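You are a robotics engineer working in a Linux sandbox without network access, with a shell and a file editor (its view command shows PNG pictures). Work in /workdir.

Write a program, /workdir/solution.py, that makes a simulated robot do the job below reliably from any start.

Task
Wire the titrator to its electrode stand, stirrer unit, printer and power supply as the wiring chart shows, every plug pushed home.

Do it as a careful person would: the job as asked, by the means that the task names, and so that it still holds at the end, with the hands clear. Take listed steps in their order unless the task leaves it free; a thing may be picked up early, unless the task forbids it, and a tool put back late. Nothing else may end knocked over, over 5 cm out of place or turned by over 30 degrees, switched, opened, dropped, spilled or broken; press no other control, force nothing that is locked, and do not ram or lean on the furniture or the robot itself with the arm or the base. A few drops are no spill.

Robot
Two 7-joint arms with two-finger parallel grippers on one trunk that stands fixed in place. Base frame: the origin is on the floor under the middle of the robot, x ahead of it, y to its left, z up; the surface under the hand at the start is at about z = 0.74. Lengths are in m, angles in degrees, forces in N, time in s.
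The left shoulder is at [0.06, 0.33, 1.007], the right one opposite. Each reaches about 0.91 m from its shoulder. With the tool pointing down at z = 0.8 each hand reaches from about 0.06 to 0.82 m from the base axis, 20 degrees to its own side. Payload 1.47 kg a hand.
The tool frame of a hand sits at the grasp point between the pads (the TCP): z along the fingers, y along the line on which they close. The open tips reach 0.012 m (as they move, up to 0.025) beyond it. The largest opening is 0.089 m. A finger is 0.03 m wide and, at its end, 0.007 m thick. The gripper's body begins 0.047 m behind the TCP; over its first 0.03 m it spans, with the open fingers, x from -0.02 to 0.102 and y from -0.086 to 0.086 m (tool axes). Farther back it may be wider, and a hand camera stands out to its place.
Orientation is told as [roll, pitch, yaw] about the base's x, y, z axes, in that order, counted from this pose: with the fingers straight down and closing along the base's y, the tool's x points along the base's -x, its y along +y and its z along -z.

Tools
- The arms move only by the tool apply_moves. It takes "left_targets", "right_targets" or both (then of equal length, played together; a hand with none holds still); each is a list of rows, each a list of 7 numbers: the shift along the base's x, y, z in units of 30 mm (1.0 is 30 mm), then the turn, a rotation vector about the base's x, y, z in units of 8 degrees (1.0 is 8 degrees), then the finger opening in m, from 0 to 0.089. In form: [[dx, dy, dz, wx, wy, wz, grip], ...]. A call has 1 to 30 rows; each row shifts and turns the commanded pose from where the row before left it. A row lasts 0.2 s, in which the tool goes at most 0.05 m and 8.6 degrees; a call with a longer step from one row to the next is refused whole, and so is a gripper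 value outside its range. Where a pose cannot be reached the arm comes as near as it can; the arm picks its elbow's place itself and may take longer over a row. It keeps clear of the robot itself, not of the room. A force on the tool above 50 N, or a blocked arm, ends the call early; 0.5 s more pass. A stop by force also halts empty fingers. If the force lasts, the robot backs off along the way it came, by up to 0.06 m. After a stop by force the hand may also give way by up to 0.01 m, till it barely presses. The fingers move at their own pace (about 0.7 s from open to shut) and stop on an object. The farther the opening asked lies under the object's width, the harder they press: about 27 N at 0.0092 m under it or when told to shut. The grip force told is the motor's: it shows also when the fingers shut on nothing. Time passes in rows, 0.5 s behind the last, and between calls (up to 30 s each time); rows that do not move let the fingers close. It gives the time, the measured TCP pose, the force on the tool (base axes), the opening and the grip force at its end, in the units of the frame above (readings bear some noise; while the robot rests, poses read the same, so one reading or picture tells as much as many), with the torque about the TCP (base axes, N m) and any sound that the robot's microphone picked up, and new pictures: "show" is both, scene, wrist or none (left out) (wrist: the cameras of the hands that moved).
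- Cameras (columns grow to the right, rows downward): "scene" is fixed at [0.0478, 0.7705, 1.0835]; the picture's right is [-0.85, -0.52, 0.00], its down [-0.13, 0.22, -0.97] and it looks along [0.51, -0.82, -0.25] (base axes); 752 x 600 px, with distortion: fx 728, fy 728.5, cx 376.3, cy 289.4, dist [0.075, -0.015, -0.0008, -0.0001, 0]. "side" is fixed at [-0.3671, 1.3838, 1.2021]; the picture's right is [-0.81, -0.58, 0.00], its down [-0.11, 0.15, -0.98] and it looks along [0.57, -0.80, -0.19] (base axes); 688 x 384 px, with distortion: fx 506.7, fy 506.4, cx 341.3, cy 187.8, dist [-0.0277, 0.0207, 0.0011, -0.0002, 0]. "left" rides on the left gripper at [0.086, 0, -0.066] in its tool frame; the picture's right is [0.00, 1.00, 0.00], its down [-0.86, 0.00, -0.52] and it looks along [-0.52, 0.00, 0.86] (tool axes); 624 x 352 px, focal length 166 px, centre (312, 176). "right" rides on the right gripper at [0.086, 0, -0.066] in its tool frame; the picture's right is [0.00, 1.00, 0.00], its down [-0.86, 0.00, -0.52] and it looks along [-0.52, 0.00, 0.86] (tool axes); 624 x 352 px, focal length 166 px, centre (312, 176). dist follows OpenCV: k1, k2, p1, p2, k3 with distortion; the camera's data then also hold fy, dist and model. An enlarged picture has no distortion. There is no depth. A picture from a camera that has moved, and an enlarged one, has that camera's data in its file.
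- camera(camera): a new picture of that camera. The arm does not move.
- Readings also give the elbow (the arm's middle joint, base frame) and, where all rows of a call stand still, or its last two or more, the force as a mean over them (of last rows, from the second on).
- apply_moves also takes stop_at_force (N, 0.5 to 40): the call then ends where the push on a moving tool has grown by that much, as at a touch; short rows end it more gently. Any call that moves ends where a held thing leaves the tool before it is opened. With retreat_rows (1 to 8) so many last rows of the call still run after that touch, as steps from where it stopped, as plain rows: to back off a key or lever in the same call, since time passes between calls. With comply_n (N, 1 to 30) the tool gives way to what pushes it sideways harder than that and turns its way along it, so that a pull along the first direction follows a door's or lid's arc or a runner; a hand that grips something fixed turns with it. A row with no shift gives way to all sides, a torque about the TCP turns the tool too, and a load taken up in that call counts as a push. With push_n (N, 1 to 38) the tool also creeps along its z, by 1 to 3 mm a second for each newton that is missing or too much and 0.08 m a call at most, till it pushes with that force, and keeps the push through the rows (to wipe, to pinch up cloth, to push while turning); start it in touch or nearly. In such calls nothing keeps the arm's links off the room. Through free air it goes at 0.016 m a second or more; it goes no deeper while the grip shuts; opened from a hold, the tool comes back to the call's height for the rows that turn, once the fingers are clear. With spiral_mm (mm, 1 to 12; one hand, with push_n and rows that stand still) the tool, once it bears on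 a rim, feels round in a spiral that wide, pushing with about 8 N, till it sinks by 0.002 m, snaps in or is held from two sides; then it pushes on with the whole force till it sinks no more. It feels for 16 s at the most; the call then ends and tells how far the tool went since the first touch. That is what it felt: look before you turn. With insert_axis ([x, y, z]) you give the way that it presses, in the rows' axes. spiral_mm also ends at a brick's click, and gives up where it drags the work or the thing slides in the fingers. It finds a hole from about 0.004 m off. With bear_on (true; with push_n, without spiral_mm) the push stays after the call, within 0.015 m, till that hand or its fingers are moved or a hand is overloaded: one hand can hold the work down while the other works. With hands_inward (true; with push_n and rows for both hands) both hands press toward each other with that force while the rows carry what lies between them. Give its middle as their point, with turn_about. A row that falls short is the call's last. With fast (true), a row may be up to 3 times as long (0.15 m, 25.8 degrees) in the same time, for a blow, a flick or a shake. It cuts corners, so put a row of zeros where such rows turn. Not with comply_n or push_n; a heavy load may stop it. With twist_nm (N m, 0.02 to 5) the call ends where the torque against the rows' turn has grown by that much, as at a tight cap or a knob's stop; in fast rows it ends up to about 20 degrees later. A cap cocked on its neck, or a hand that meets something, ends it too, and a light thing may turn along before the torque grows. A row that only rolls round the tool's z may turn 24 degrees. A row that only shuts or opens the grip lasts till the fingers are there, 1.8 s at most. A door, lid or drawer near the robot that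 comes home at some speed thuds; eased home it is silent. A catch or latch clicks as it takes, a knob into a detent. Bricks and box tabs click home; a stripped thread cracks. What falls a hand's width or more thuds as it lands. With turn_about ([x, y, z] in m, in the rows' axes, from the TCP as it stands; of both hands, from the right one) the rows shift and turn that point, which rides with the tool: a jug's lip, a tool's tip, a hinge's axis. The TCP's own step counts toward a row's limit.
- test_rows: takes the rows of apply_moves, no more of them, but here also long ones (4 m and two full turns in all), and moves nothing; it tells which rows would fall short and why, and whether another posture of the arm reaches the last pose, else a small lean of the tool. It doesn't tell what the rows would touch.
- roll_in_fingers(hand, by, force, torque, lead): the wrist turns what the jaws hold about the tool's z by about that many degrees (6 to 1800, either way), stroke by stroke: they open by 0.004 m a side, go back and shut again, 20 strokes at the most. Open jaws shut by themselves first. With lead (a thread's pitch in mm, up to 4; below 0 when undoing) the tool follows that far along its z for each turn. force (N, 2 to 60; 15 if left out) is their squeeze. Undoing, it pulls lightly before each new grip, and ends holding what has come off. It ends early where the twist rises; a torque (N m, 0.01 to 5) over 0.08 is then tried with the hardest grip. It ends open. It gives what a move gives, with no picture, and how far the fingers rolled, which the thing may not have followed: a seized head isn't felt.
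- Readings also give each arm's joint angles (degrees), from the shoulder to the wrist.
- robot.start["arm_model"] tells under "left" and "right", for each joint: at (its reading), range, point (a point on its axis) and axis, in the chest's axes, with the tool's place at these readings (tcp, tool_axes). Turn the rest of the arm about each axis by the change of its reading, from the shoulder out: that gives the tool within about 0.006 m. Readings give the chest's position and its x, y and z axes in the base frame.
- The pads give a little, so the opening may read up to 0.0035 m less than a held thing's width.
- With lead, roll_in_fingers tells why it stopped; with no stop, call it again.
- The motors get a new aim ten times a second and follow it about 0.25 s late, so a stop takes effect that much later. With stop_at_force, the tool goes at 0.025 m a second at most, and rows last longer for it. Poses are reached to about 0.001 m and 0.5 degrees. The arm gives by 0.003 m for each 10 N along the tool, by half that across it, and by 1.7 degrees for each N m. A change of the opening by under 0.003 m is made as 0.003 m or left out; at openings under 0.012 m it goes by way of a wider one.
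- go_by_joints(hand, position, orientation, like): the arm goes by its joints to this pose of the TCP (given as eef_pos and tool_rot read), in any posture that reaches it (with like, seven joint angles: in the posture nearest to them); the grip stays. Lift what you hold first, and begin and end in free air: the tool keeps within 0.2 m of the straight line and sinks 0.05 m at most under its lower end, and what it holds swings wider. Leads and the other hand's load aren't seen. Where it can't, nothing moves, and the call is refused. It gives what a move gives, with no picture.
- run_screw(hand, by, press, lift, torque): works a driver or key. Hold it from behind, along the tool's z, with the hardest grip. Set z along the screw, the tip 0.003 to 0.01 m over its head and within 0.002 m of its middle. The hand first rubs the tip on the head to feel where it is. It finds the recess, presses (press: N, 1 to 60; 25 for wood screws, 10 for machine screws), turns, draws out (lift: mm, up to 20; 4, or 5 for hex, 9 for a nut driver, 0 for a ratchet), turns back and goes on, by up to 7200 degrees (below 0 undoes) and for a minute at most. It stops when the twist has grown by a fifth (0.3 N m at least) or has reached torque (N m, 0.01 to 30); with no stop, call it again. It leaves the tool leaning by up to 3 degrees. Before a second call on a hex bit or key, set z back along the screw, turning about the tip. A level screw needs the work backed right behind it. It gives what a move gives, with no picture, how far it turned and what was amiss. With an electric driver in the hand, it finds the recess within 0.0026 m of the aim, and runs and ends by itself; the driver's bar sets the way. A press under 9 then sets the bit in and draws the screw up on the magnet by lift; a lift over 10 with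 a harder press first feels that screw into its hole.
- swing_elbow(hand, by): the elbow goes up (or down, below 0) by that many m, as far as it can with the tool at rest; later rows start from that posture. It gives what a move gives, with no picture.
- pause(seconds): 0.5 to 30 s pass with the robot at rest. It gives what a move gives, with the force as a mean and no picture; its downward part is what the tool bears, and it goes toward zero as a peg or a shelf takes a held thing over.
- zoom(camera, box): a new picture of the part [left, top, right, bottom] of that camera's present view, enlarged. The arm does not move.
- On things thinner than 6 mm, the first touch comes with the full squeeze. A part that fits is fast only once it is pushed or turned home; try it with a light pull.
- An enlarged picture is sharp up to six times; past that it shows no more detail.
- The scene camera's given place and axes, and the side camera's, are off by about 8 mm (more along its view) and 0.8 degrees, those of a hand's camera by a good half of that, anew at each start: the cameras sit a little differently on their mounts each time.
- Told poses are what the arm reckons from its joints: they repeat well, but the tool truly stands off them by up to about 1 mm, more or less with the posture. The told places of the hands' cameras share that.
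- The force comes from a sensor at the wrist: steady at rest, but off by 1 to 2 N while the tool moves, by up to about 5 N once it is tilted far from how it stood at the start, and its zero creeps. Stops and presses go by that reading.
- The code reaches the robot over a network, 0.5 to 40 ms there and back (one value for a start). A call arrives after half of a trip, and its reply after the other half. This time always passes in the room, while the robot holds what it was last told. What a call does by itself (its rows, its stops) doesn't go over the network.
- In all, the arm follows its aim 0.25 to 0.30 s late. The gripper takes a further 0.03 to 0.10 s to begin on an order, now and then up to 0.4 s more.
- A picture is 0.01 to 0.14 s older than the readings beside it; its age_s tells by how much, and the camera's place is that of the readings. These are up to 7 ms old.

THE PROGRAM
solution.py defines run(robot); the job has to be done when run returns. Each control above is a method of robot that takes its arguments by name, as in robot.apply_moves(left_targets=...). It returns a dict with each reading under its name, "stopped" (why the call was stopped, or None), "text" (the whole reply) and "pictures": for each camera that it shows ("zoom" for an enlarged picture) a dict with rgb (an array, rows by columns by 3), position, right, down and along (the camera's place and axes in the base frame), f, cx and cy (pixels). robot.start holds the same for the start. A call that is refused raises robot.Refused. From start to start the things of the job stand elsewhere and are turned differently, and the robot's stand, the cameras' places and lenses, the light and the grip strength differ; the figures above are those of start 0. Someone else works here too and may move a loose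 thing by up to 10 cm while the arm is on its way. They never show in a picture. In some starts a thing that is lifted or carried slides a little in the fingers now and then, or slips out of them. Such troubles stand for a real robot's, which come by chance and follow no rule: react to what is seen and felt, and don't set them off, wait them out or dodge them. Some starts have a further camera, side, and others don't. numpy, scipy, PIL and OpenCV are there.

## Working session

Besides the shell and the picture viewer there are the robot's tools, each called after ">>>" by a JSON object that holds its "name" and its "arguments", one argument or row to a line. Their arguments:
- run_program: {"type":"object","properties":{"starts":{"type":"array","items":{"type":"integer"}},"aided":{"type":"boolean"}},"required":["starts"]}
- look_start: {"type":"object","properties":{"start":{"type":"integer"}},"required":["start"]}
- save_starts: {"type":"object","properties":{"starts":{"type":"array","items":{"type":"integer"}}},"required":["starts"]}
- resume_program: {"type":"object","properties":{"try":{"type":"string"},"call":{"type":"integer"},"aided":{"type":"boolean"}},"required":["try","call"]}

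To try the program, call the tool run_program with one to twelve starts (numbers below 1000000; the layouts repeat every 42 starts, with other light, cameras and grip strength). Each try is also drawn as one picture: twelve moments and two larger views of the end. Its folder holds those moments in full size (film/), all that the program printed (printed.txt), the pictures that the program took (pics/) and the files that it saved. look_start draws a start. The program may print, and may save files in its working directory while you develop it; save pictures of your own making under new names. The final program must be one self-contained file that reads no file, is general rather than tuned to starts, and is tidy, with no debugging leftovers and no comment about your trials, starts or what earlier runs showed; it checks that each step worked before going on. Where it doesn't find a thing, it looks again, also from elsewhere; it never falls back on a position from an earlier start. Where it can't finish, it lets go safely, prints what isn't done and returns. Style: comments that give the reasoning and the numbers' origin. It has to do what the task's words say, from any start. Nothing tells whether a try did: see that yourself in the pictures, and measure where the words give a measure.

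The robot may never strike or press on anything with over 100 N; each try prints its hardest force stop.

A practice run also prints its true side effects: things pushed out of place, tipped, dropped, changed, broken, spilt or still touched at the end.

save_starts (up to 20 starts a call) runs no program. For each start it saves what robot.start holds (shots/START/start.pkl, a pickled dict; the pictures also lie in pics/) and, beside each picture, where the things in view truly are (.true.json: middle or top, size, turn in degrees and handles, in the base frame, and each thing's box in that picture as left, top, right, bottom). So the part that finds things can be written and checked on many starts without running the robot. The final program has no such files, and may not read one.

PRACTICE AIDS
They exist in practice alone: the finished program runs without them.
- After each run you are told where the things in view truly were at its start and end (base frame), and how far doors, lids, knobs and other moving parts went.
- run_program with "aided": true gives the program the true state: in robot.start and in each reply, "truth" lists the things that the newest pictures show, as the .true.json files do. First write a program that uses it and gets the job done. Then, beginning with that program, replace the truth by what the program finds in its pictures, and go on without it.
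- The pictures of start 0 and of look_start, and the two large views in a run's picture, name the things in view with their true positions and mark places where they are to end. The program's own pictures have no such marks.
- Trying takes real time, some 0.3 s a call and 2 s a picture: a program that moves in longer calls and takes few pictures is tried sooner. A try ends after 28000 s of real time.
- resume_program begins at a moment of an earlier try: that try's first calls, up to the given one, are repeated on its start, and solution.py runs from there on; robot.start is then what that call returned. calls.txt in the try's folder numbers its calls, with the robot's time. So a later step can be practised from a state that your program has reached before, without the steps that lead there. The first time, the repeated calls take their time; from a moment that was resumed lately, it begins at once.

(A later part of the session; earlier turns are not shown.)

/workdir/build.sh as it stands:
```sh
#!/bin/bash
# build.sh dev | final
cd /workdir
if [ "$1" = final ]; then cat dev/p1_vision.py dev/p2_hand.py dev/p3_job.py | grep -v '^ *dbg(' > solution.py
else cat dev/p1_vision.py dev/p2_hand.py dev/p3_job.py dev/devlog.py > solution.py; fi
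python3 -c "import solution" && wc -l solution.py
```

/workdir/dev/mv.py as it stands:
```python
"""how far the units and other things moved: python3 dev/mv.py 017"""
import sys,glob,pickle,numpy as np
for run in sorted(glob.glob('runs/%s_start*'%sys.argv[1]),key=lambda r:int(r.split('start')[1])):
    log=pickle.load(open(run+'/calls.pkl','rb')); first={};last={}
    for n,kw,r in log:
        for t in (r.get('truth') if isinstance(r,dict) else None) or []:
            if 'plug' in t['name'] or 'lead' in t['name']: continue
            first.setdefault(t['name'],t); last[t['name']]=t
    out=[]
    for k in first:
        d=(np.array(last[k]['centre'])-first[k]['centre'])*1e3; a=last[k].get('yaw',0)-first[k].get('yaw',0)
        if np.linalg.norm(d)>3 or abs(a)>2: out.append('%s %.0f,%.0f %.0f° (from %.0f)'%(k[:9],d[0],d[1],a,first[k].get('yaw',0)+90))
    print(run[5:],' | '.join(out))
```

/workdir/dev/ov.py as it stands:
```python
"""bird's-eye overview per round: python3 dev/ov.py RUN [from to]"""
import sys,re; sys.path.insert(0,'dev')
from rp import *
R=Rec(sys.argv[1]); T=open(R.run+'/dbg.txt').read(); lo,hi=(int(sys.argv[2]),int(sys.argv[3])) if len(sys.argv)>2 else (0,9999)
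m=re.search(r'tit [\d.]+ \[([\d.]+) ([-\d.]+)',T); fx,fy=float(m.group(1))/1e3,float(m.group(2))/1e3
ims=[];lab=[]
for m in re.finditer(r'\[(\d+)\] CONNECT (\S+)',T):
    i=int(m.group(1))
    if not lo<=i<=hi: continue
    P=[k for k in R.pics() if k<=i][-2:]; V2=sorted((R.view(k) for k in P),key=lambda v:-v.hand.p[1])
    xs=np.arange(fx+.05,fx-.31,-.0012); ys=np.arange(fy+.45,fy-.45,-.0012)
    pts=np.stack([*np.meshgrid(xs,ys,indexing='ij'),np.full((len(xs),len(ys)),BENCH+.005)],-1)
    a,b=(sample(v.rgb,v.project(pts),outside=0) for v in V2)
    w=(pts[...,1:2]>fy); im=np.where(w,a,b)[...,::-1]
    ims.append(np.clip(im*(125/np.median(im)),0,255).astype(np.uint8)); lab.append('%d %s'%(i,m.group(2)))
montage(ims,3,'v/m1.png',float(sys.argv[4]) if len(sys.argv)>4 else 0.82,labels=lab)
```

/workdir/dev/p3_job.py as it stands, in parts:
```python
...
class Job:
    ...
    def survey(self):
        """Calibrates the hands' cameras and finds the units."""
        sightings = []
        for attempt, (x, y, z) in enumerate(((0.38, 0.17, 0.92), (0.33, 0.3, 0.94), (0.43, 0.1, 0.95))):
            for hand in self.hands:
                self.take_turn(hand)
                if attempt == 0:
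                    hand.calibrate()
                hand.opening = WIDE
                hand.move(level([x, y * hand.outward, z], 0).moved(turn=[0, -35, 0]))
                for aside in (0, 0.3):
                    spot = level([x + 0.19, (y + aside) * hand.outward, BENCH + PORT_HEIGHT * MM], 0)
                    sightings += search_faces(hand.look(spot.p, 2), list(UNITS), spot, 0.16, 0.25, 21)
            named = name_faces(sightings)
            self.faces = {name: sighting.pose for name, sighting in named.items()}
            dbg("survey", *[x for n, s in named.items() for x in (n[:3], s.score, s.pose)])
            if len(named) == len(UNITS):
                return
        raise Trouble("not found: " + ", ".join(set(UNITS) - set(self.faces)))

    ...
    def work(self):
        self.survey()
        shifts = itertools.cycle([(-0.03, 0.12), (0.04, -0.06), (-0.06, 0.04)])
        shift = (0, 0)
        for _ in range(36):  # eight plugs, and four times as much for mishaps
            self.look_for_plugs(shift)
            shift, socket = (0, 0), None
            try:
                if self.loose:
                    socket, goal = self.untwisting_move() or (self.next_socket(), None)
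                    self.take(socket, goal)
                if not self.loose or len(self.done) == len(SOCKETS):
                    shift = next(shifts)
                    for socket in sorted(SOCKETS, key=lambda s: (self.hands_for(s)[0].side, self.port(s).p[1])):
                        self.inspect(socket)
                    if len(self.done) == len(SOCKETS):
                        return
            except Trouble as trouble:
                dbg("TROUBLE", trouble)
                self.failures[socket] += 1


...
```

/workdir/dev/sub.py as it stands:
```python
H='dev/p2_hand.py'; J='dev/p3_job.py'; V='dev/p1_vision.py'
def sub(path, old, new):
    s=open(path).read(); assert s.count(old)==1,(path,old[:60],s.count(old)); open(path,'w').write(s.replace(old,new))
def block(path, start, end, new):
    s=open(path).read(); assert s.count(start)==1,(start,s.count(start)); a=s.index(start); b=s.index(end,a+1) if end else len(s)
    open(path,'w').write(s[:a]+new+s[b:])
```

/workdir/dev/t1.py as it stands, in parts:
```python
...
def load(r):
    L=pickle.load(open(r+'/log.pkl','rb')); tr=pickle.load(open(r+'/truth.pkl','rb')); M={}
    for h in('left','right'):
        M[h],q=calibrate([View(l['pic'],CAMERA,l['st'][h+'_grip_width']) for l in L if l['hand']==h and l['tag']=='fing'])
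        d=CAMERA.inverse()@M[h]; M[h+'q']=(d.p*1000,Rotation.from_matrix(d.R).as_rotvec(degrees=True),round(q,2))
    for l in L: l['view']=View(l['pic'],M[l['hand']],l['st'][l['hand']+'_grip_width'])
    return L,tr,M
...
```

View /workdir/v/m1.png

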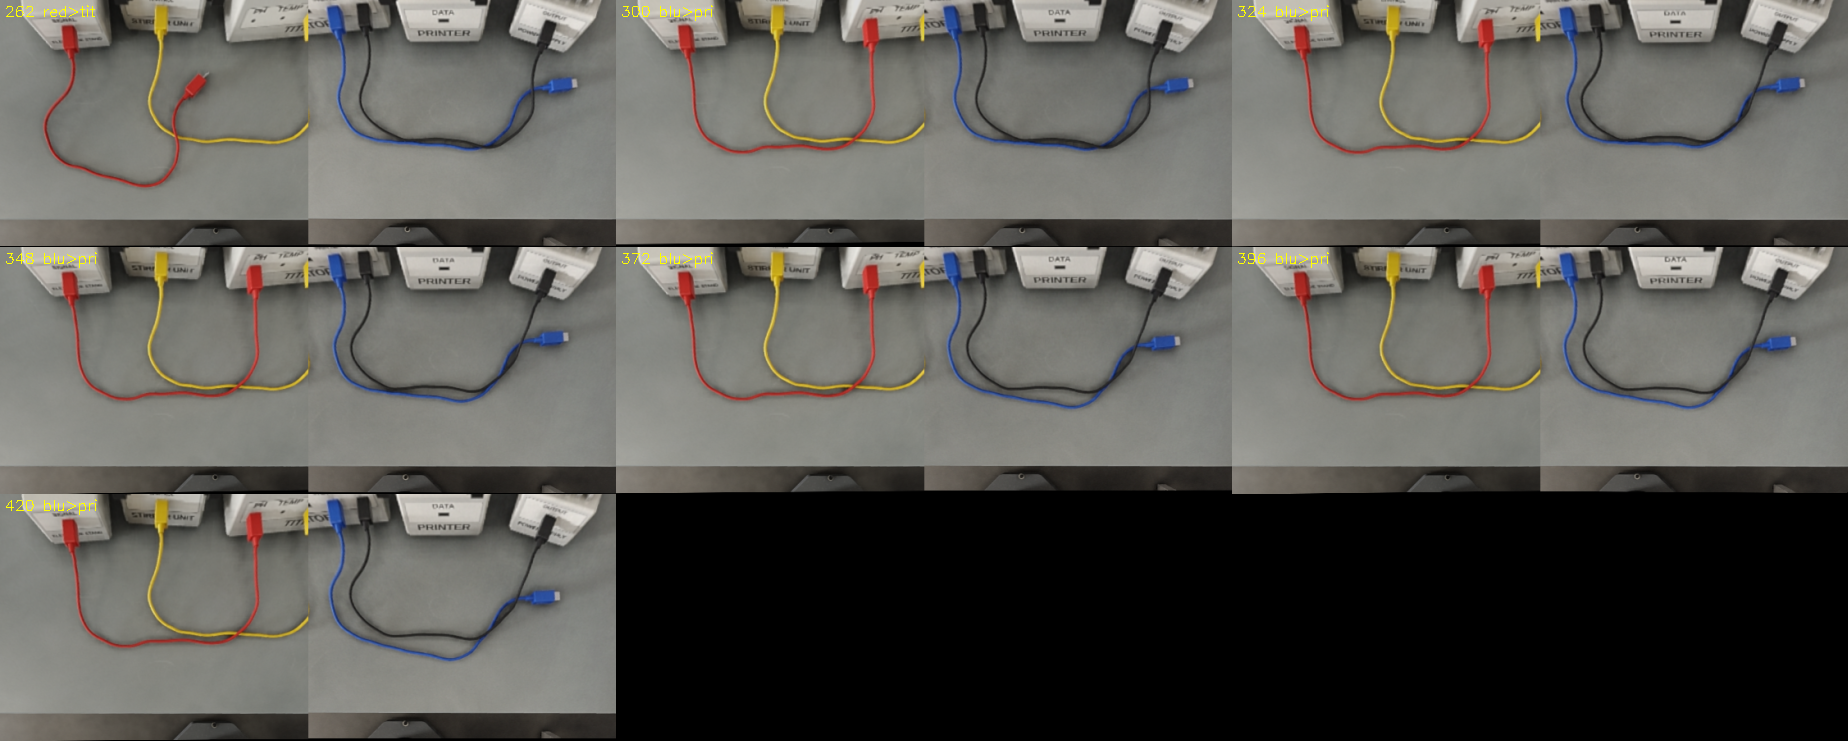

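```bash
cd /workdir; ls shots | tr '\n' ' '; python3 - <<'E'
import glob,json,collections,numpy as np,pickle
H=collections.defaultdict(dict)
for f in glob.glob('shots/*/pics/*.true.json'):
    s=int(f.split('/')[1]); d=json.load(open(f)); d=d if isinstance(d,list) else d.get('things',d)
    for t in d:
        if t['name'] in ('power supply','printer','titrator','stirrer unit','electrode stand'): H[t['name']][s]=t['yaw']+90
for k,v in H.items(): print(k,len(v),sorted(v.values()))
E
grep -h survey runs/017_start12/dbg.txt runs/017_start23/dbg.txt; awk -F'[][]' '$2>=280 && $2<=392' runs/017_start3/dbg.txt | grep -v "push \[" | grep -v "plugs" | cut -c1-170; rm -f v/m1.png; python3 dev/ov.py 017_start3 200 480
```

```text
0 1 10 11 12 13 14 15 16 17 18 19 2 20 21 22 23 24 25 26 27 28 29 3 30 31 32 33 34 35 36 37 38 39 4 40 41 42 43 44 45 5 6 7 8 9 printer 41 [-7.0, -6.0, -6.0, -6.0, -6.0, -6.0, -5.0, -5.0, -3.0, -3.0, -3.0, -3.0, -2.0, -2.0, -2.0, -2.0, -2.0, -1.0, 0.0, 0.0, 0.0, 0.0, 0.0, 0.0, 0.0, 0.0, 0.0, 0.0, 0.0, 0.0, 1.0, 1.0, 1.0, 1.0, 1.0, 2.0, 2.0, 2.0, 4.0, 4.0, 5.0]
titrator 37 [-6.0, -5.0, -5.0, -4.0, -3.0, -2.0, -2.0, -2.0, -2.0, -2.0, -2.0, -1.0, -1.0, -1.0, -1.0, -1.0, -1.0, -1.0, 0.0, 0.0, 0.0, 0.0, 0.0, 0.0, 1.0, 1.0, 1.0, 1.0, 2.0, 2.0, 2.0, 3.0, 3.0, 5.0, 5.0, 5.0, 5.0]
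power supply 18 [-17.0, -11.0, -11.0, -8.0, -8.0, -8.0, -8.0, -6.0, -4.0, -3.0, -2.0, 0.0, 0.0, 0.0, 0.0, 2.0, 4.0, 5.0]
stirrer unit 39 [-9.0, -6.0, -3.0, -3.0, -3.0, -2.0, -2.0, -1.0, -1.0, -1.0, -1.0, 0.0, 0.0, 0.0, 0.0, 0.0, 0.0, 0.0, 0.0, 0.0, 0.0, 0.0, 0.0, 0.0, 1.0, 1.0, 1.0, 2.0, 2.0, 3.0, 3.0, 3.0, 3.0, 3.0, 4.0, 5.0, 6.0, 8.0, 8.0]
electrode stand 31 [-7.0, -6.0, -6.0, -4.0, -4.0, -2.0, -2.0, -2.0, -2.0, 0.0, 0.0, 0.0, 0.0, 0.0, 1.0, 1.0, 1.0, 1.0, 2.0, 4.0, 4.0, 4.0, 5.0, 5.0, 5.0, 6.0, 6.0, 10.0, 13.0, 14.0, 14.0]
[21] survey tit 0.87 [660.7 -5.1 786.0|0.0 0.0 -3.0] pri 0.85 [671.1 -211.4 786.0|0.0 0.0 -6.0] sti 0.84 [667.1 192.1 786.0|0.0 0.0 6.0] pow 0.80 [659.6 -327.0 786.0|0.0 0.0 -21.0] ele 0.68 [647.0 325.6 786.0|0.0 0.0 0.0]
[21] survey sti 0.86 [662.0 214.4 786.0|0.0 0.0 0.0] tit 0.86 [654.7 3.6 786.0|0.0 0.0 3.0] pri 0.82 [644.0 -196.9 786.0|0.0 0.0 0.0] pow 0.80 [639.9 -332.7 786.0|0.0 0.0 -18.0] ele 0.73 [638.1 334.0 786.0|0.0 0.0 3.0]
[284] plan 1.44 blu>pri red>tit yel>sti
[284] CONNECT blu>pri [426.8 -205.7 746.5|0.0 0.0 -80.0] failures 0 wound 0 goal None
[287] right wound False [30. -46. -40. 125. -28. 93. -137.] 
[290] above 0.85 [1.7 1.1 0.0|0.0 0.0 0.8] 0.85
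[290] entry [0. 32. 30.] 0 direct 160 solid 0
[293] hover [2.4 -5.5 0.0|0.0 0.0 -0.4] 0.83
[295] down [0.2 -0.4 0.1|0.4 -0.1 -0.2] False
[296] width 16.00 [11.4 0.0 -23.6|0.0 0.0 0.0]
[300] TROUBLE the plug or its cord caught on something
[304] plan 1.40 blu>pri red>tit yel>sti
[304] CONNECT blu>pri [426.3 -192.7 746.5|0.0 0.0 -80.0] failures 1 wound 0 goal None
[307] right wound False [31. -47. -40. 125. -28. 94. -136.] 
[310] above 0.87 [0.1 1.7 0.0|0.0 0.0 2.2] 1.00
[310] entry [0. 32. 30.] 0 direct 219 solid 0
[313] hover [2.3 -5.3 0.0|0.0 0.0 0.2] 1.00
[315] down [-0.1 -0.3 -0.1|0.0 0.0 -0.2] False
[316] width 16.00 [11.1 0.0 -23.2|0.0 0.0 0.0]
[320] TROUBLE the plug or its cord caught on something
[324] plan 1.41 blu>pri red>tit yel>sti
[324] CONNECT blu>pri [421.6 -160.1 746.5|0.0 0.0 -80.0] failures 2 wound 0 goal None
[327] right wound False [30. -46. -40. 125. -28. 93. -137.] 
[330] above 0.82 [0.6 1.7 0.0|0.0 0.0 4.7] 1.00
[330] entry [0. 32. 30.] 0 direct 154 solid 0
[333] hover [2.2 -5.2 0.0|0.0 0.0 -0.1] 1.00
[335] down [0.1 0.2 0.4|0.1 -0.2 -0.1] False
[336] width 16.30 [10.8 -0.0 -24.0|0.0 0.0 0.0]
[340] hold 16.00 [13.9 -0.1 -24.3|0.2 2.6 0.1] 0.91
[342] face printer 0.88 fit [-2.6 2.0 1.5|0.2 0.2 -0.1] 1.00
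[345] hold 16.00 [13.9 -0.0 -24.3|0.2 2.9 -0.0] 1.00
[345] lineup face [-0.4 -1.5 -2.1|0.0 0.0 0.0] 1.00
[347] touch [3.21 -0.2 -0.58] [-0.51 0.05 -0.7]
[361] eased [39.41 0.79 -0.78] [-2.48 -1.27 0.4]
[361] pushed True 8.89 slid 29.91
[368] plan 1.41 red>tit yel>sti
[368] CONNECT red>tit [455.7 249.3 746.5|0.0 0.0 -70.0] failures 0 wound 0 goal None
[371] left wound False [30. -46. -40. 125. -28. 93. -137.] 
[373] left wound True [-60. -33. 20. 127. 11. 85. 136.] 
[376] above 0.84 [1.2 0.4 0.0|0.0 0.0 4.1] 1.00
[376] entry [0. 0. 30.] 0 direct 0 solid 0
[379] hover [1.5 -3.2 0.0|0.0 0.0 0.1] 1.00
[381] down [-0.3 0.3 1.2|-0.2 -0.1 0.1] False
[382] width 16.00 [11.2 -0.0 -21.7|0.0 0.0 0.0]
[387] TROUBLE the plug slipped out of the fingers
[389] left wound False [30. -46. -40. 125. -27. 93. -137.] 
```

View /workdir/v/m1.png

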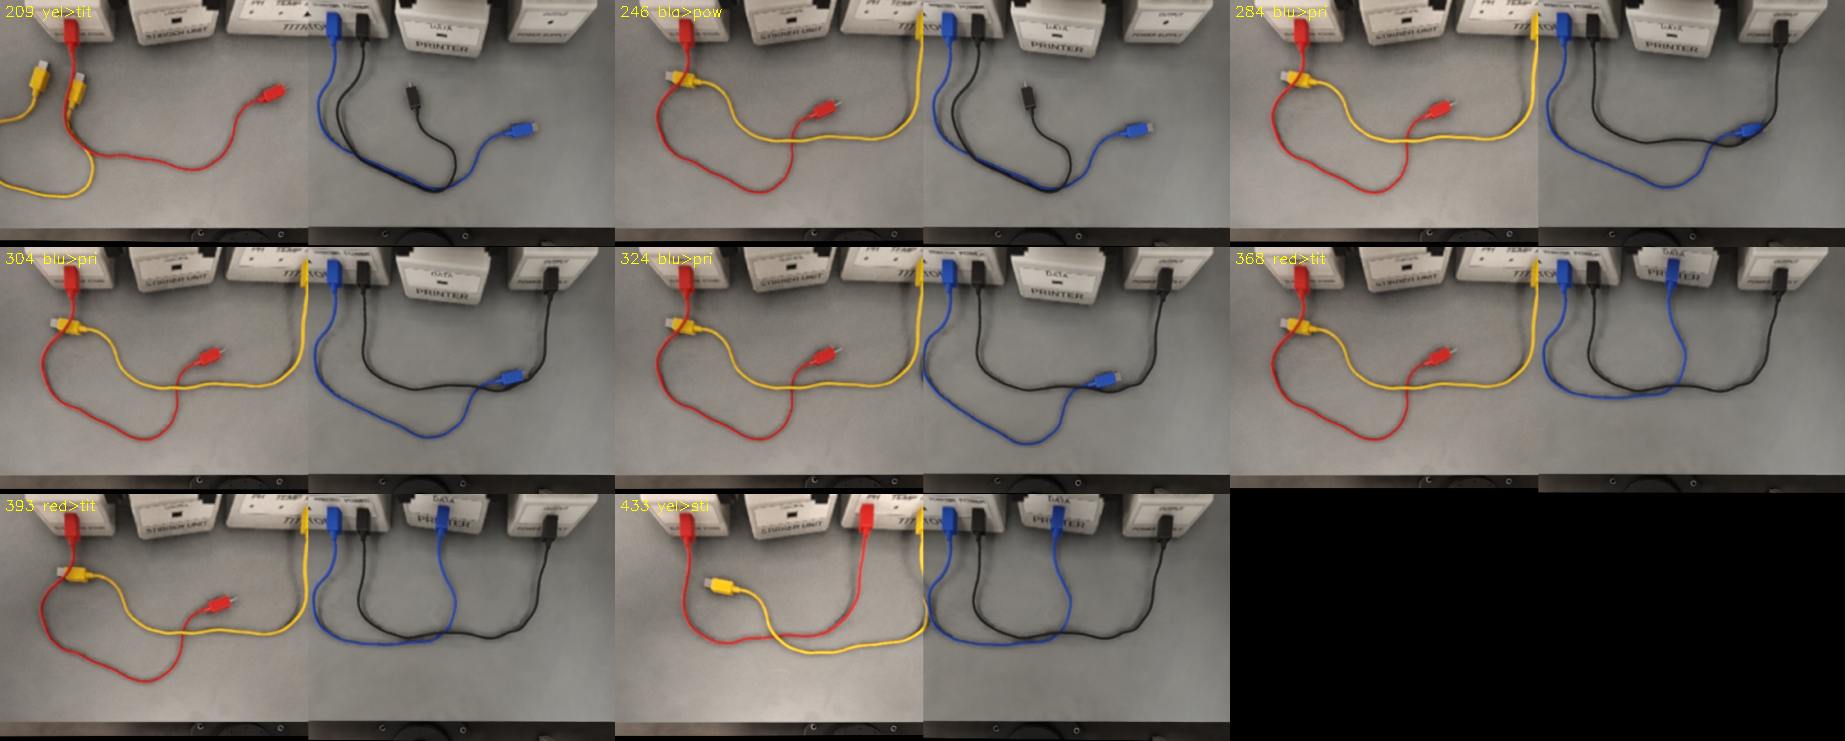

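```bash
cd /workdir; PYTHONPATH=dev python3 - <<'E'
from sub import *
sub(J,"spot, 0.16, 0.25, 21)","spot, 0.16, 0.25, 27)")
sub(J,"# eight plugs, and four times as much for mishaps","# a round for each of the eight plugs, and plenty for mishaps")
E
./build.sh dev
```

```text
1667 solution.py
```

>>> {"name": "run_program", "arguments": {
  "starts": [25,26,27,28,29,30,31,32,33,34,35,36],
  "aided": true
}}

```text
start 25: the program ran to its end; ended at 647 s after 361 calls; force stops 0; side effects: none; picture: runs/018_start25/film.png
truly, at the start (base frame, m): red lead middle [0.381, 0.005, 0.742]; red plug middle [0.463, 0.082, 0.746], turned -61.0 degrees; red plug middle [0.49, 0.033, 0.746], turned -61.0 degrees; yellow lead middle [0.33, 0.225, 0.742]; yellow plug middle [0.442, 0.232, 0.746], turned -101.0 degrees; yellow plug middle [0.431, 0.177, 0.746], turned -101.0 degrees; blue lead middle [0.329, -0.349, 0.742]; blue plug middle [0.437, -0.332, 0.746], turned -96.0 degrees; blue plug middle [0.431, -0.388, 0.746], turned -96.0 degrees; black lead middle [0.341, -0.1, 0.744]; black plug middle [0.451, -0.083, 0.747], turned -97.0 degrees; black plug middle [0.443, -0.141, 0.746], turned -96.0 degrees; stirrer unit middle [0.638, 0.155, 0.779], turned -90.0 degrees; electrode stand middle [0.618, 0.275, 0.85], turned -86.0 degrees; titrator middle [0.618, -0.051, 0.821], turned -87.0 degrees; printer middle [0.613, -0.251, 0.787], turned -92.0 degrees
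truly, at the end (base frame, m): red lead middle [0.424, 0.154, 0.757]; red plug middle [0.535, 0.27, 0.785], turned -86.0 degrees; red plug middle [0.53, 0.039, 0.785], turned -87.0 degrees; yellow lead middle [0.436, 0.057, 0.757]; yellow plug middle [0.554, 0.155, 0.785], turned -90.0 degrees; yellow plug middle [0.533, -0.036, 0.785], turned -87.0 degrees; blue lead middle [0.424, -0.174, 0.756]; blue plug middle [0.535, -0.113, 0.784], turned -86.0 degrees; blue plug middle [0.528, -0.248, 0.785], turned -92.0 degrees; black lead middle [0.43, -0.262, 0.759]; black plug middle [0.537, -0.151, 0.785], turned -87.0 degrees; black plug middle [0.533, -0.372, 0.785], turned -93.0 degrees; power supply middle [0.618, -0.376, 0.779], turned -92.0 degrees

start 26: the program ran to its end; ended at 684 s after 392 calls; force stops 0; side effects: none; picture: runs/018_start26/film.png
truly, at the start (base frame, m): red lead middle [0.246, 0.103, 0.74]; red plug middle [0.357, 0.12, 0.746], turned -96.0 degrees; red plug middle [0.351, 0.064, 0.746], turned -96.0 degrees; yellow lead middle [0.328, 0.412, 0.742]; yellow plug middle [0.438, 0.428, 0.746], turned -97.0 degrees; yellow plug middle [0.432, 0.372, 0.746], turned -97.0 degrees; blue lead middle [0.306, -0.133, 0.742]; blue plug middle [0.416, -0.15, 0.746], turned -114.0 degrees; blue plug middle [0.393, -0.201, 0.746], turned -114.0 degrees; black lead middle [0.286, -0.081, 0.744]; black plug middle [0.368, -0.007, 0.746], turned -64.0 degrees; black plug middle [0.392, -0.056, 0.747], turned -67.0 degrees; stirrer unit middle [0.546, 0.251, 0.779], turned -87.0 degrees; printer middle [0.563, -0.152, 0.787], turned -86.0 degrees; titrator middle [0.556, 0.047, 0.821], turned -93.0 degrees; electrode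 stand middle [0.58, 0.38, 0.85], turned -85.0 degrees
truly, at the end (base frame, m): red lead middle [0.379, 0.264, 0.761]; red plug middle [0.497, 0.373, 0.785], turned -85.0 degrees; red plug middle [0.479, 0.147, 0.785], turned -94.0 degrees; yellow lead middle [0.356, 0.157, 0.757]; yellow plug middle [0.463, 0.247, 0.785], turned -87.0 degrees; yellow plug middle [0.474, 0.072, 0.785], turned -95.0 degrees; blue lead middle [0.365, -0.082, 0.757]; blue plug middle [0.467, -0.005, 0.785], turned -93.0 degrees; blue plug middle [0.478, -0.159, 0.785], turned -86.0 degrees; black lead middle [0.375, -0.159, 0.757]; black plug middle [0.465, -0.043, 0.785], turned -93.0 degrees; black plug middle [0.496, -0.272, 0.785], turned -99.0 degrees; electrode stand middle [0.58, 0.38, 0.85], turned -85.0 degrees; power supply middle [0.58, -0.286, 0.779], turned -99.0 degrees; stirrer unit middle [0.546, 0.252, 0.779], turned -87.0 degrees

start 27: the program ran to its end; ended at 865 s after 475 calls; force stops 0; side effects: none; picture: runs/018_start27/film.png
truly, at the start (base frame, m): red lead middle [0.501, 0.05, 0.743]; red plug middle [0.608, 0.069, 0.746], turned -95.0 degrees; red plug middle [0.61, 0.011, 0.746], turned -95.0 degrees; yellow lead middle [0.484, 0.214, 0.744]; yellow plug middle [0.575, 0.279, 0.746], turned -68.0 degrees; yellow plug middle [0.596, 0.227, 0.746], turned -68.0 degrees; blue lead middle [0.404, -0.179, 0.743]; blue plug middle [0.509, -0.221, 0.746], turned -125.0 degrees; blue plug middle [0.47, -0.261, 0.746], turned -125.0 degrees; black lead middle [0.411, -0.094, 0.743]; black plug middle [0.491, -0.017, 0.747], turned -63.0 degrees; black plug middle [0.517, -0.067, 0.746], turned -62.0 degrees; printer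 middle [0.729, -0.204, 0.787], turned -96.0 degrees; stirrer unit middle [0.73, 0.202, 0.779], turned -93.0 degrees; electrode stand middle [0.738, 0.33, 0.85], turned -90.0 degrees; titrator middle [0.738, 0.0, 0.821], turned -90.0 degrees
truly, at the end (base frame, m): red lead middle [0.546, 0.217, 0.757]; red plug middle [0.655, 0.33, 0.785], turned -90.0 degrees; red plug middle [0.655, 0.095, 0.785], turned -90.0 degrees; yellow lead middle [0.544, 0.113, 0.756]; yellow plug middle [0.647, 0.205, 0.785], turned -93.0 degrees; yellow plug middle [0.654, 0.02, 0.785], turned -92.0 degrees; blue lead middle [0.544, -0.119, 0.763]; blue plug middle [0.653, -0.057, 0.785], turned -90.0 degrees; blue plug middle [0.644, -0.195, 0.785], turned -96.0 degrees; black lead middle [0.544, -0.213, 0.758]; black plug middle [0.653, -0.095, 0.785], turned -89.0 degrees; black plug middle [0.653, -0.329, 0.785], turned -91.0 degrees

start 28: the program ran to its end; ended at 867 s after 478 calls; force stops 0; side effects: none; picture: runs/018_start28/film.png
truly, at the start (base frame, m): red lead middle [0.374, 0.081, 0.742]; red plug middle [0.478, 0.125, 0.746], turned -81.0 degrees; red plug middle [0.486, 0.07, 0.746], turned -81.0 degrees; yellow lead middle [0.269, 0.264, 0.735]; yellow plug middle [0.379, 0.28, 0.746], turned -96.0 degrees; yellow plug middle [0.373, 0.225, 0.746], turned -96.0 degrees; blue lead middle [0.384, -0.22, 0.747]; blue plug middle [0.5, -0.232, 0.746], turned -120.0 degrees; blue plug middle [0.472, -0.28, 0.746], turned -120.0 degrees; black lead middle [0.357, -0.122, 0.742]; black plug middle [0.467, -0.124, 0.746], turned -106.0 degrees; black plug middle [0.452, -0.178, 0.746], turned -106.0 degrees; stirrer unit middle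 [0.611, 0.155, 0.779], turned -87.0 degrees; electrode stand middle [0.6, 0.276, 0.85], turned -92.0 degrees; printer middle [0.638, -0.255, 0.787], turned -90.0 degrees; titrator middle [0.627, -0.05, 0.821], turned -91.0 degrees
truly, at the end (base frame, m): red lead middle [0.427, 0.149, 0.756]; red plug middle [0.517, 0.278, 0.785], turned -91.0 degrees; red plug middle [0.547, 0.04, 0.785], turned -88.0 degrees; yellow lead middle [0.43, 0.049, 0.757]; yellow plug middle [0.528, 0.15, 0.785], turned -87.0 degrees; yellow plug middle [0.55, -0.036, 0.785], turned -88.0 degrees; blue lead middle [0.494, -0.21, 0.775]; blue plug middle [0.551, -0.112, 0.785], turned 92.0 degrees; blue plug middle [0.553, -0.255, 0.785], turned 91.0 degrees; black lead middle [0.447, -0.276, 0.757]; black plug middle [0.553, -0.151, 0.785], turned -87.0 degrees; black plug middle [0.553, -0.379, 0.785], turned -91.0 degrees; power supply middle [0.638, -0.38, 0.779], turned -90.0 degrees

start 29: the program ran to its end; ended at 600 s after 339 calls; force stops 0; side effects: none; picture: runs/018_start29/film.png
truly, at the start (base frame, m): red lead middle [0.281, -0.066, 0.742]; red plug middle [0.383, -0.02, 0.746], turned -80.0 degrees; red plug middle [0.393, -0.075, 0.746], turned -80.0 degrees; yellow lead middle [0.271, 0.274, 0.742]; yellow plug middle [0.382, 0.262, 0.746], turned -111.0 degrees; yellow plug middle [0.362, 0.209, 0.746], turned -111.0 degrees; blue lead middle [0.269, -0.441, 0.742]; blue plug middle [0.34, -0.357, 0.746], turned -55.0 degrees; blue plug middle [0.372, -0.403, 0.746], turned -55.0 degrees; black lead middle [0.336, -0.153, 0.744]; black plug middle [0.458, -0.189, 0.746], turned -118.0 degrees; black plug middle [0.432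, -0.239, 0.746], turned -118.0 degrees; printer middle [0.577, -0.31, 0.787], turned -93.0 degrees; power supply middle [0.568, -0.439, 0.779], turned -93.0 degrees; stirrer unit middle [0.576, 0.105, 0.779], turned -99.0 degrees; titrator middle [0.581, -0.098, 0.821], turned -89.0 degrees
truly, at the end (base frame, m): red lead middle [0.393, 0.114, 0.757]; red plug middle [0.505, 0.23, 0.785], turned -90.0 degrees; red plug middle [0.497, -0.004, 0.785], turned -89.0 degrees; yellow lead middle [0.387, 0.023, 0.757]; yellow plug middle [0.494, 0.118, 0.785], turned -99.0 degrees; yellow plug middle [0.497, -0.08, 0.785], turned -89.0 degrees; blue lead middle [0.386, -0.227, 0.757]; blue plug middle [0.496, -0.156, 0.785], turned -89.0 degrees; blue plug middle [0.492, -0.305, 0.785], turned -93.0 degrees; black lead middle [0.373, -0.309, 0.759]; black plug middle [0.497, -0.194, 0.785], turned -89.0 degrees; black plug middle [0.482, -0.434, 0.785], turned -94.0 degrees; power supply middle [0.568, -0.439, 0.779], turned -93.0 degrees; printer middle [0.577, -0.31, 0.787], turned -93.0 degrees

start 30: the program ran to its end; ended at 715 s after 414 calls; force stops 0; side effects: none; picture: runs/018_start30/film.png
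truly, at the start (base frame, m): red lead middle [0.301, -0.058, 0.743]; red plug middle [0.397, 0.003, 0.746], turned -73.0 degrees; red plug middle [0.411, -0.051, 0.746], turned -74.0 degrees; yellow lead middle [0.238, 0.27, 0.739]; yellow plug middle [0.349, 0.278, 0.746], turned -101.0 degrees; yellow plug middle [0.339, 0.223, 0.746], turned -101.0 degrees; blue lead middle [0.298, -0.297, 0.743]; blue plug middle [0.408, -0.289, 0.746], turned -98.0 degrees; blue plug middle [0.4, -0.336, 0.746], turned -99.0 degrees; black lead middle [0.307, -0.13, 0.743]; black plug middle [0.412, -0.092, 0.747], turned -85.0 degrees; black plug middle [0.417, -0.152, 0.746], turned -89.0 degrees; printer middle [0.581, -0.251, 0.787], turned -92.0 degrees; titrator middle [0.573, -0.044, 0.821], turned -90.0 degrees; power supply middle [0.58, -0.379, 0.779], turned -96.0 degrees; stirrer unit middle [0.551, 0.162, 0.779], turned -96.0 degrees
truly, at the end (base frame, m): red lead middle [0.38, 0.163, 0.759]; red plug middle [0.487, 0.282, 0.785], turned -79.0 degrees; red plug middle [0.49, 0.052, 0.785], turned -91.0 degrees; yellow lead middle [0.371, 0.068, 0.756]; yellow plug middle [0.468, 0.171, 0.785], turned -96.0 degrees; yellow plug middle [0.49, -0.024, 0.785], turned -91.0 degrees; blue lead middle [0.39, -0.161, 0.763]; blue plug middle [0.487, -0.101, 0.785], turned -91.0 degrees; blue plug middle [0.495, -0.249, 0.785], turned -92.0 degrees; black lead middle [0.39, -0.262, 0.759]; black plug middle [0.487, -0.139, 0.785], turned -90.0 degrees; black plug middle [0.496, -0.371, 0.785], turned -96.0 degrees; power supply middle [0.581, -0.379, 0.779], turned -96.0 degrees; electrode stand middle [0.569, 0.298, 0.85], turned -79.0 degrees
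solution.py:763: RuntimeWarning: invalid value encountered in scalar divide
  dbg("  crossing", at, widths.min() / widths.max())

start 31: the program ran to its end; ended at 761 s after 425 calls; force stops 0; side effects: none; picture: runs/018_start31/film.png
truly, at the start (base frame, m): red lead middle [0.273, 0.067, 0.743]; red plug middle [0.373, 0.118, 0.746], turned -77.0 degrees; red plug middle [0.386, 0.064, 0.747], turned -77.0 degrees; yellow lead middle [0.234, 0.38, 0.739]; yellow plug middle [0.345, 0.373, 0.746], turned -108.0 degrees; yellow plug middle [0.327, 0.32, 0.746], turned -108.0 degrees; blue lead middle [0.282, -0.195, 0.742]; blue plug middle [0.391, -0.207, 0.746], turned -108.0 degrees; blue plug middle [0.368, -0.257, 0.746], turned -112.0 degrees; black lead middle [0.314, -0.025, 0.744]; black plug middle [0.428, -0.015, 0.746], turned -100.0 degrees; black plug middle [0.408, -0.073, 0.746], turned -100.0 degrees; stirrer unit middle [0.588, 0.255, 0.779], turned -90.0 degrees; titrator middle [0.573, 0.05, 0.821], turned -91.0 degrees; printer middle [0.548, -0.143, 0.787], turned -89.0 degrees; electrode stand middle [0.582, 0.377, 0.85], turned -86.0 degrees
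truly, at the end (base frame, m): red lead middle [0.386, 0.257, 0.758]; red plug middle [0.499, 0.371, 0.785], turned -86.0 degrees; red plug middle [0.492, 0.147, 0.785], turned -92.0 degrees; yellow lead middle [0.387, 0.165, 0.761]; yellow plug middle [0.504, 0.255, 0.785], turned -90.0 degrees; yellow plug middle [0.49, 0.071, 0.785], turned -92.0 degrees; blue lead middle [0.364, -0.078, 0.756]; blue plug middle [0.486, -0.005, 0.785], turned -91.0 degrees; blue plug middle [0.461, -0.146, 0.784], turned -86.0 degrees; black lead middle [0.387, -0.167, 0.757]; black plug middle [0.485, -0.043, 0.785], turned -91.0 degrees; black plug middle [0.495, -0.281, 0.785], turned -88.0 degrees; printer middle [0.549, -0.143, 0.787], turned -89.0 degrees; titrator middle [0.573, 0.05, 0.821], turned -91.0 degrees; power supply middle [0.581, -0.278, 0.779], turned -88.0 degrees; electrode stand middle [0.582, 0.377, 0.85], turned -86.0 degrees
solution.py:763: RuntimeWarning: invalid value encountered in scalar divide
  dbg("  crossing", at, widths.min() / widths.max())
Traceback (most recent call last):
  File "solution.py", line 1661, in run
    try: _run(LOG)
         ~~~~^^^^^
  File "solution.py", line 1628, in run
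    job.work()
    ~~~~~~~~^^
  File "solution.py", line 1617, in work
    self.inspect(socket)
    ~~~~~~~~~~~~^^^^^^^^
  File "solution.py", line 1590, in inspect
    gaps += [out] * (quality > 0.3)
            ~~~~~~^~~~~~~~~~~~~~~~~
TypeError: can't multiply sequence by non-int of type 'numpy.bool'

start 32: the program ran to its end; ended at 587 s after 332 calls; force stops 0; side effects: none; picture: runs/018_start32/film.png
truly, at the start (base frame, m): red lead middle [0.301, 0.26, 0.742]; red plug middle [0.413, 0.268, 0.746], turned -100.0 degrees; red plug middle [0.403, 0.213, 0.746], turned -100.0 degrees; yellow lead middle [0.241, 0.428, 0.742]; yellow plug middle [0.353, 0.421, 0.746], turned -109.0 degrees; yellow plug middle [0.335, 0.367, 0.746], turned -109.0 degrees; blue lead middle [0.286, -0.212, 0.742]; blue plug middle [0.396, -0.219, 0.746], turned -108.0 degrees; blue plug middle [0.378, -0.272, 0.746], turned -108.0 degrees; black lead middle [0.271, -0.017, 0.742]; black plug middle [0.364, 0.042, 0.746], turned -72.0 degrees; black plug middle [0.381, -0.011, 0.746], turned -72.0 degrees; printer middle [0.525, -0.152, 0.787], turned -88.0 degrees; stirrer unit middle [0.537, 0.254, 0.779], turned -91.0 degrees; electrode stand middle [0.538, 0.38, 0.85], turned -90.0 degrees; power supply middle [0.538, -0.28, 0.779], turned -90.0 degrees
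truly, at the end (base frame, m): red lead middle [0.339, 0.267, 0.757]; red plug middle [0.455, 0.38, 0.785], turned -90.0 degrees; red plug middle [0.44, 0.149, 0.785], turned -88.0 degrees; yellow lead middle [0.34, 0.159, 0.757]; yellow plug middle [0.453, 0.255, 0.785], turned -91.0 degrees; yellow plug middle [0.443, 0.074, 0.785], turned -88.0 degrees; blue lead middle [0.332, -0.091, 0.76]; blue plug middle [0.445, -0.003, 0.785], turned -87.0 degrees; blue plug middle [0.439, -0.155, 0.785], turned -88.0 degrees; black lead middle [0.346, -0.163, 0.759]; black plug middle [0.447, -0.041, 0.785], turned -87.0 degrees; black plug middle [0.453, -0.28, 0.785], turned -91.0 degrees; electrode stand middle [0.538, 0.38, 0.85], turned -90.0 degrees; power supply middle [0.538, -0.28, 0.779], turned -90.0 degrees; stirrer unit middle [0.537, 0.254, 0.779], turned -91.0 degrees

start 33: the program ran to its end; ended at 660 s after 360 calls; force stops 0; side effects: none; picture: runs/018_start33/film.png
truly, at the start (base frame, m): red lead middle [0.364, 0.089, 0.742]; red plug middle [0.475, 0.075, 0.746], turned -112.0 degrees; red plug middle [0.455, 0.023, 0.746], turned -112.0 degrees; yellow lead middle [0.406, 0.297, 0.742]; yellow plug middle [0.517, 0.297, 0.746], turned -104.0 degrees; yellow plug middle [0.504, 0.243, 0.746], turned -104.0 degrees; blue lead middle [0.393, -0.212, 0.744]; blue plug middle [0.501, -0.222, 0.746], turned -109.0 degrees; blue plug middle [0.484, -0.276, 0.746], turned -108.0 degrees; black lead middle [0.41, -0.081, 0.742]; black plug middle [0.509, -0.031, 0.746], turned -78.0 degrees; black plug middle [0.521, -0.086, 0.746], turned -78.0 degrees; printer middle [0.688, -0.205, 0.787], turned -90.0 degrees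; power supply middle [0.643, -0.344, 0.779], turned -98.0 degrees; stirrer unit middle [0.678, 0.192, 0.779], turned -89.0 degrees; electrode stand middle [0.665, 0.331, 0.85], turned -97.0 degrees
truly, at the end (base frame, m): red lead middle [0.488, 0.225, 0.756]; red plug middle [0.582, 0.341, 0.785], turned -97.0 degrees; red plug middle [0.605, 0.095, 0.785], turned -90.0 degrees; yellow lead middle [0.49, 0.103, 0.757]; yellow plug middle [0.595, 0.191, 0.785], turned -90.0 degrees; yellow plug middle [0.605, 0.019, 0.785], turned -90.0 degrees; blue lead middle [0.494, -0.126, 0.759]; blue plug middle [0.603, -0.057, 0.785], turned -90.0 degrees; blue plug middle [0.603, -0.205, 0.785], turned -90.0 degrees; black lead middle [0.477, -0.207, 0.757]; black plug middle [0.603, -0.095, 0.785], turned -89.0 degrees; black plug middle [0.559, -0.332, 0.785], turned -98.0 degrees

start 34: the program ran to its end; ended at 602 s after 333 calls; force stops 0; side effects: none; picture: runs/018_start34/film.png
truly, at the start (base frame, m): red lead middle [0.371, -0.083, 0.742]; red plug middle [0.449, -0.006, 0.746], turned -59.0 degrees; red plug middle [0.48, -0.051, 0.746], turned -62.0 degrees; yellow lead middle [0.325, 0.119, 0.742]; yellow plug middle [0.402, 0.2, 0.746], turned -58.0 degrees; yellow plug middle [0.432, 0.153, 0.746], turned -58.0 degrees; blue lead middle [0.328, -0.391, 0.743]; blue plug middle [0.433, -0.365, 0.746], turned -89.0 degrees; blue plug middle [0.438, -0.423, 0.746], turned -94.0 degrees; black lead middle [0.347, -0.239, 0.742]; black plug middle [0.425, -0.182, 0.746], turned -74.0 degrees; black plug middle [0.47, -0.226, 0.746], turned -70.0 degrees; stirrer unit middle [0.616, 0.167, 0.779], turned -92.0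 degrees; titrator middle [0.61, -0.047, 0.821], turned -92.0 degrees; electrode stand middle [0.615, 0.303, 0.85], turned -76.0 degrees
truly, at the end (base frame, m): red lead middle [0.423, 0.164, 0.757]; red plug middle [0.535, 0.283, 0.785], turned -76.0 degrees; red plug middle [0.531, 0.051, 0.785], turned -93.0 degrees; yellow lead middle [0.423, 0.076, 0.757]; yellow plug middle [0.532, 0.17, 0.785], turned -92.0 degrees; yellow plug middle [0.527, -0.025, 0.785], turned -92.0 degrees; blue lead middle [0.425, -0.171, 0.758]; blue plug middle [0.522, -0.101, 0.785], turned -92.0 degrees; blue plug middle [0.545, -0.247, 0.785], turned -92.0 degrees; black lead middle [0.423, -0.251, 0.758]; black plug middle [0.521, -0.139, 0.785], turned -91.0 degrees; black plug middle [0.532, -0.374, 0.785], turned -89.0 degrees; power supply middle [0.617, -0.373, 0.779], turned -89.0 degrees

start 35: the program ran to its end; ended at 609 s after 329 calls; force stops 0; side effects: none; picture: runs/018_start35/film.png
truly, at the start (base frame, m): red lead middle [0.462, -0.016, 0.742]; red plug middle [0.566, 0.026, 0.746], turned -83.0 degrees; red plug middle [0.573, -0.03, 0.746], turned -83.0 degrees; yellow lead middle [0.495, 0.125, 0.742]; yellow plug middle [0.567, 0.21, 0.746], turned -55.0 degrees; yellow plug middle [0.599, 0.164, 0.746], turned -55.0 degrees; blue lead middle [0.401, -0.222, 0.741]; blue plug middle [0.51, -0.209, 0.746], turned -100.0 degrees; blue plug middle [0.503, -0.266, 0.747], turned -97.0 degrees; black lead middle [0.485, -0.21, 0.742]; black plug middle [0.567, -0.137, 0.746], turned -63.0 degrees; black plug middle [0.593, -0.187, 0.746], turned -63.0 degrees; printer middle [0.738, -0.205, 0.787], turned -90.0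 degrees; titrator middle [0.726, -0.007, 0.821], turned -92.0 degrees; power supply middle [0.733, -0.332, 0.779], turned -85.0 degrees; stirrer unit middle [0.724, 0.202, 0.779], turned -84.0 degrees
truly, at the end (base frame, m): red lead middle [0.545, 0.202, 0.761]; red plug middle [0.655, 0.33, 0.785], turned -89.0 degrees; red plug middle [0.646, 0.091, 0.785], turned -92.0 degrees; yellow lead middle [0.544, 0.138, 0.759]; yellow plug middle [0.641, 0.194, 0.785], turned -84.0 degrees; yellow plug middle [0.643, 0.015, 0.785], turned -92.0 degrees; blue lead middle [0.539, -0.155, 0.757]; blue plug middle [0.639, -0.061, 0.785], turned -92.0 degrees; blue plug middle [0.653, -0.205, 0.785], turned -90.0 degrees; black lead middle [0.539, -0.209, 0.756]; black plug middle [0.638, -0.1, 0.785], turned -91.0 degrees; black plug middle [0.648, -0.339, 0.785], turned -85.0 degrees

start 36: the program ran to its end; ended at 715 s after 409 calls; force stops 0; side effects: none; picture: runs/018_start36/film.png
truly, at the start (base frame, m): red lead middle [0.35, 0.085, 0.742]; red plug middle [0.429, 0.165, 0.746], turned -59.0 degrees; red plug middle [0.458, 0.118, 0.746], turned -59.0 degrees; yellow lead middle [0.322, 0.325, 0.742]; yellow plug middle [0.421, 0.376, 0.746], turned -77.0 degrees; yellow plug middle [0.433, 0.322, 0.746], turned -77.0 degrees; blue lead middle [0.369, -0.205, 0.743]; blue plug middle [0.47, -0.162, 0.747], turned -81.0 degrees; blue plug middle [0.478, -0.217, 0.746], turned -81.0 degrees; black lead middle [0.374, -0.096, 0.743]; black plug middle [0.461, -0.03, 0.746], turned -65.0 degrees; black plug middle [0.485, -0.081, 0.746], turned -66.0 degrees; stirrer unit middle [0.596, 0.243, 0.779], turned -87.0 degrees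; titrator middle [0.634, 0.041, 0.821], turned -90.0 degrees; electrode stand middle [0.607, 0.378, 0.85], turned -89.0 degrees; printer middle [0.638, -0.155, 0.787], turned -90.0 degrees
truly, at the end (base frame, m): red lead middle [0.43, 0.249, 0.762]; red plug middle [0.525, 0.376, 0.785], turned -88.0 degrees; red plug middle [0.551, 0.135, 0.785], turned -90.0 degrees; yellow lead middle [0.423, 0.14, 0.756]; yellow plug middle [0.512, 0.239, 0.785], turned -87.0 degrees; yellow plug middle [0.551, 0.059, 0.785], turned -90.0 degrees; blue lead middle [0.453, -0.126, 0.768]; blue plug middle [0.549, -0.017, 0.785], turned -88.0 degrees; blue plug middle [0.553, -0.155, 0.785], turned -90.0 degrees; black lead middle [0.472, -0.103, 0.773]; black plug middle [0.549, -0.055, 0.785], turned -90.0 degrees; black plug middle [0.512, -0.274, 0.786], turned -96.0 degrees; electrode stand middle [0.608, 0.378, 0.85], turned -89.0 degrees
```

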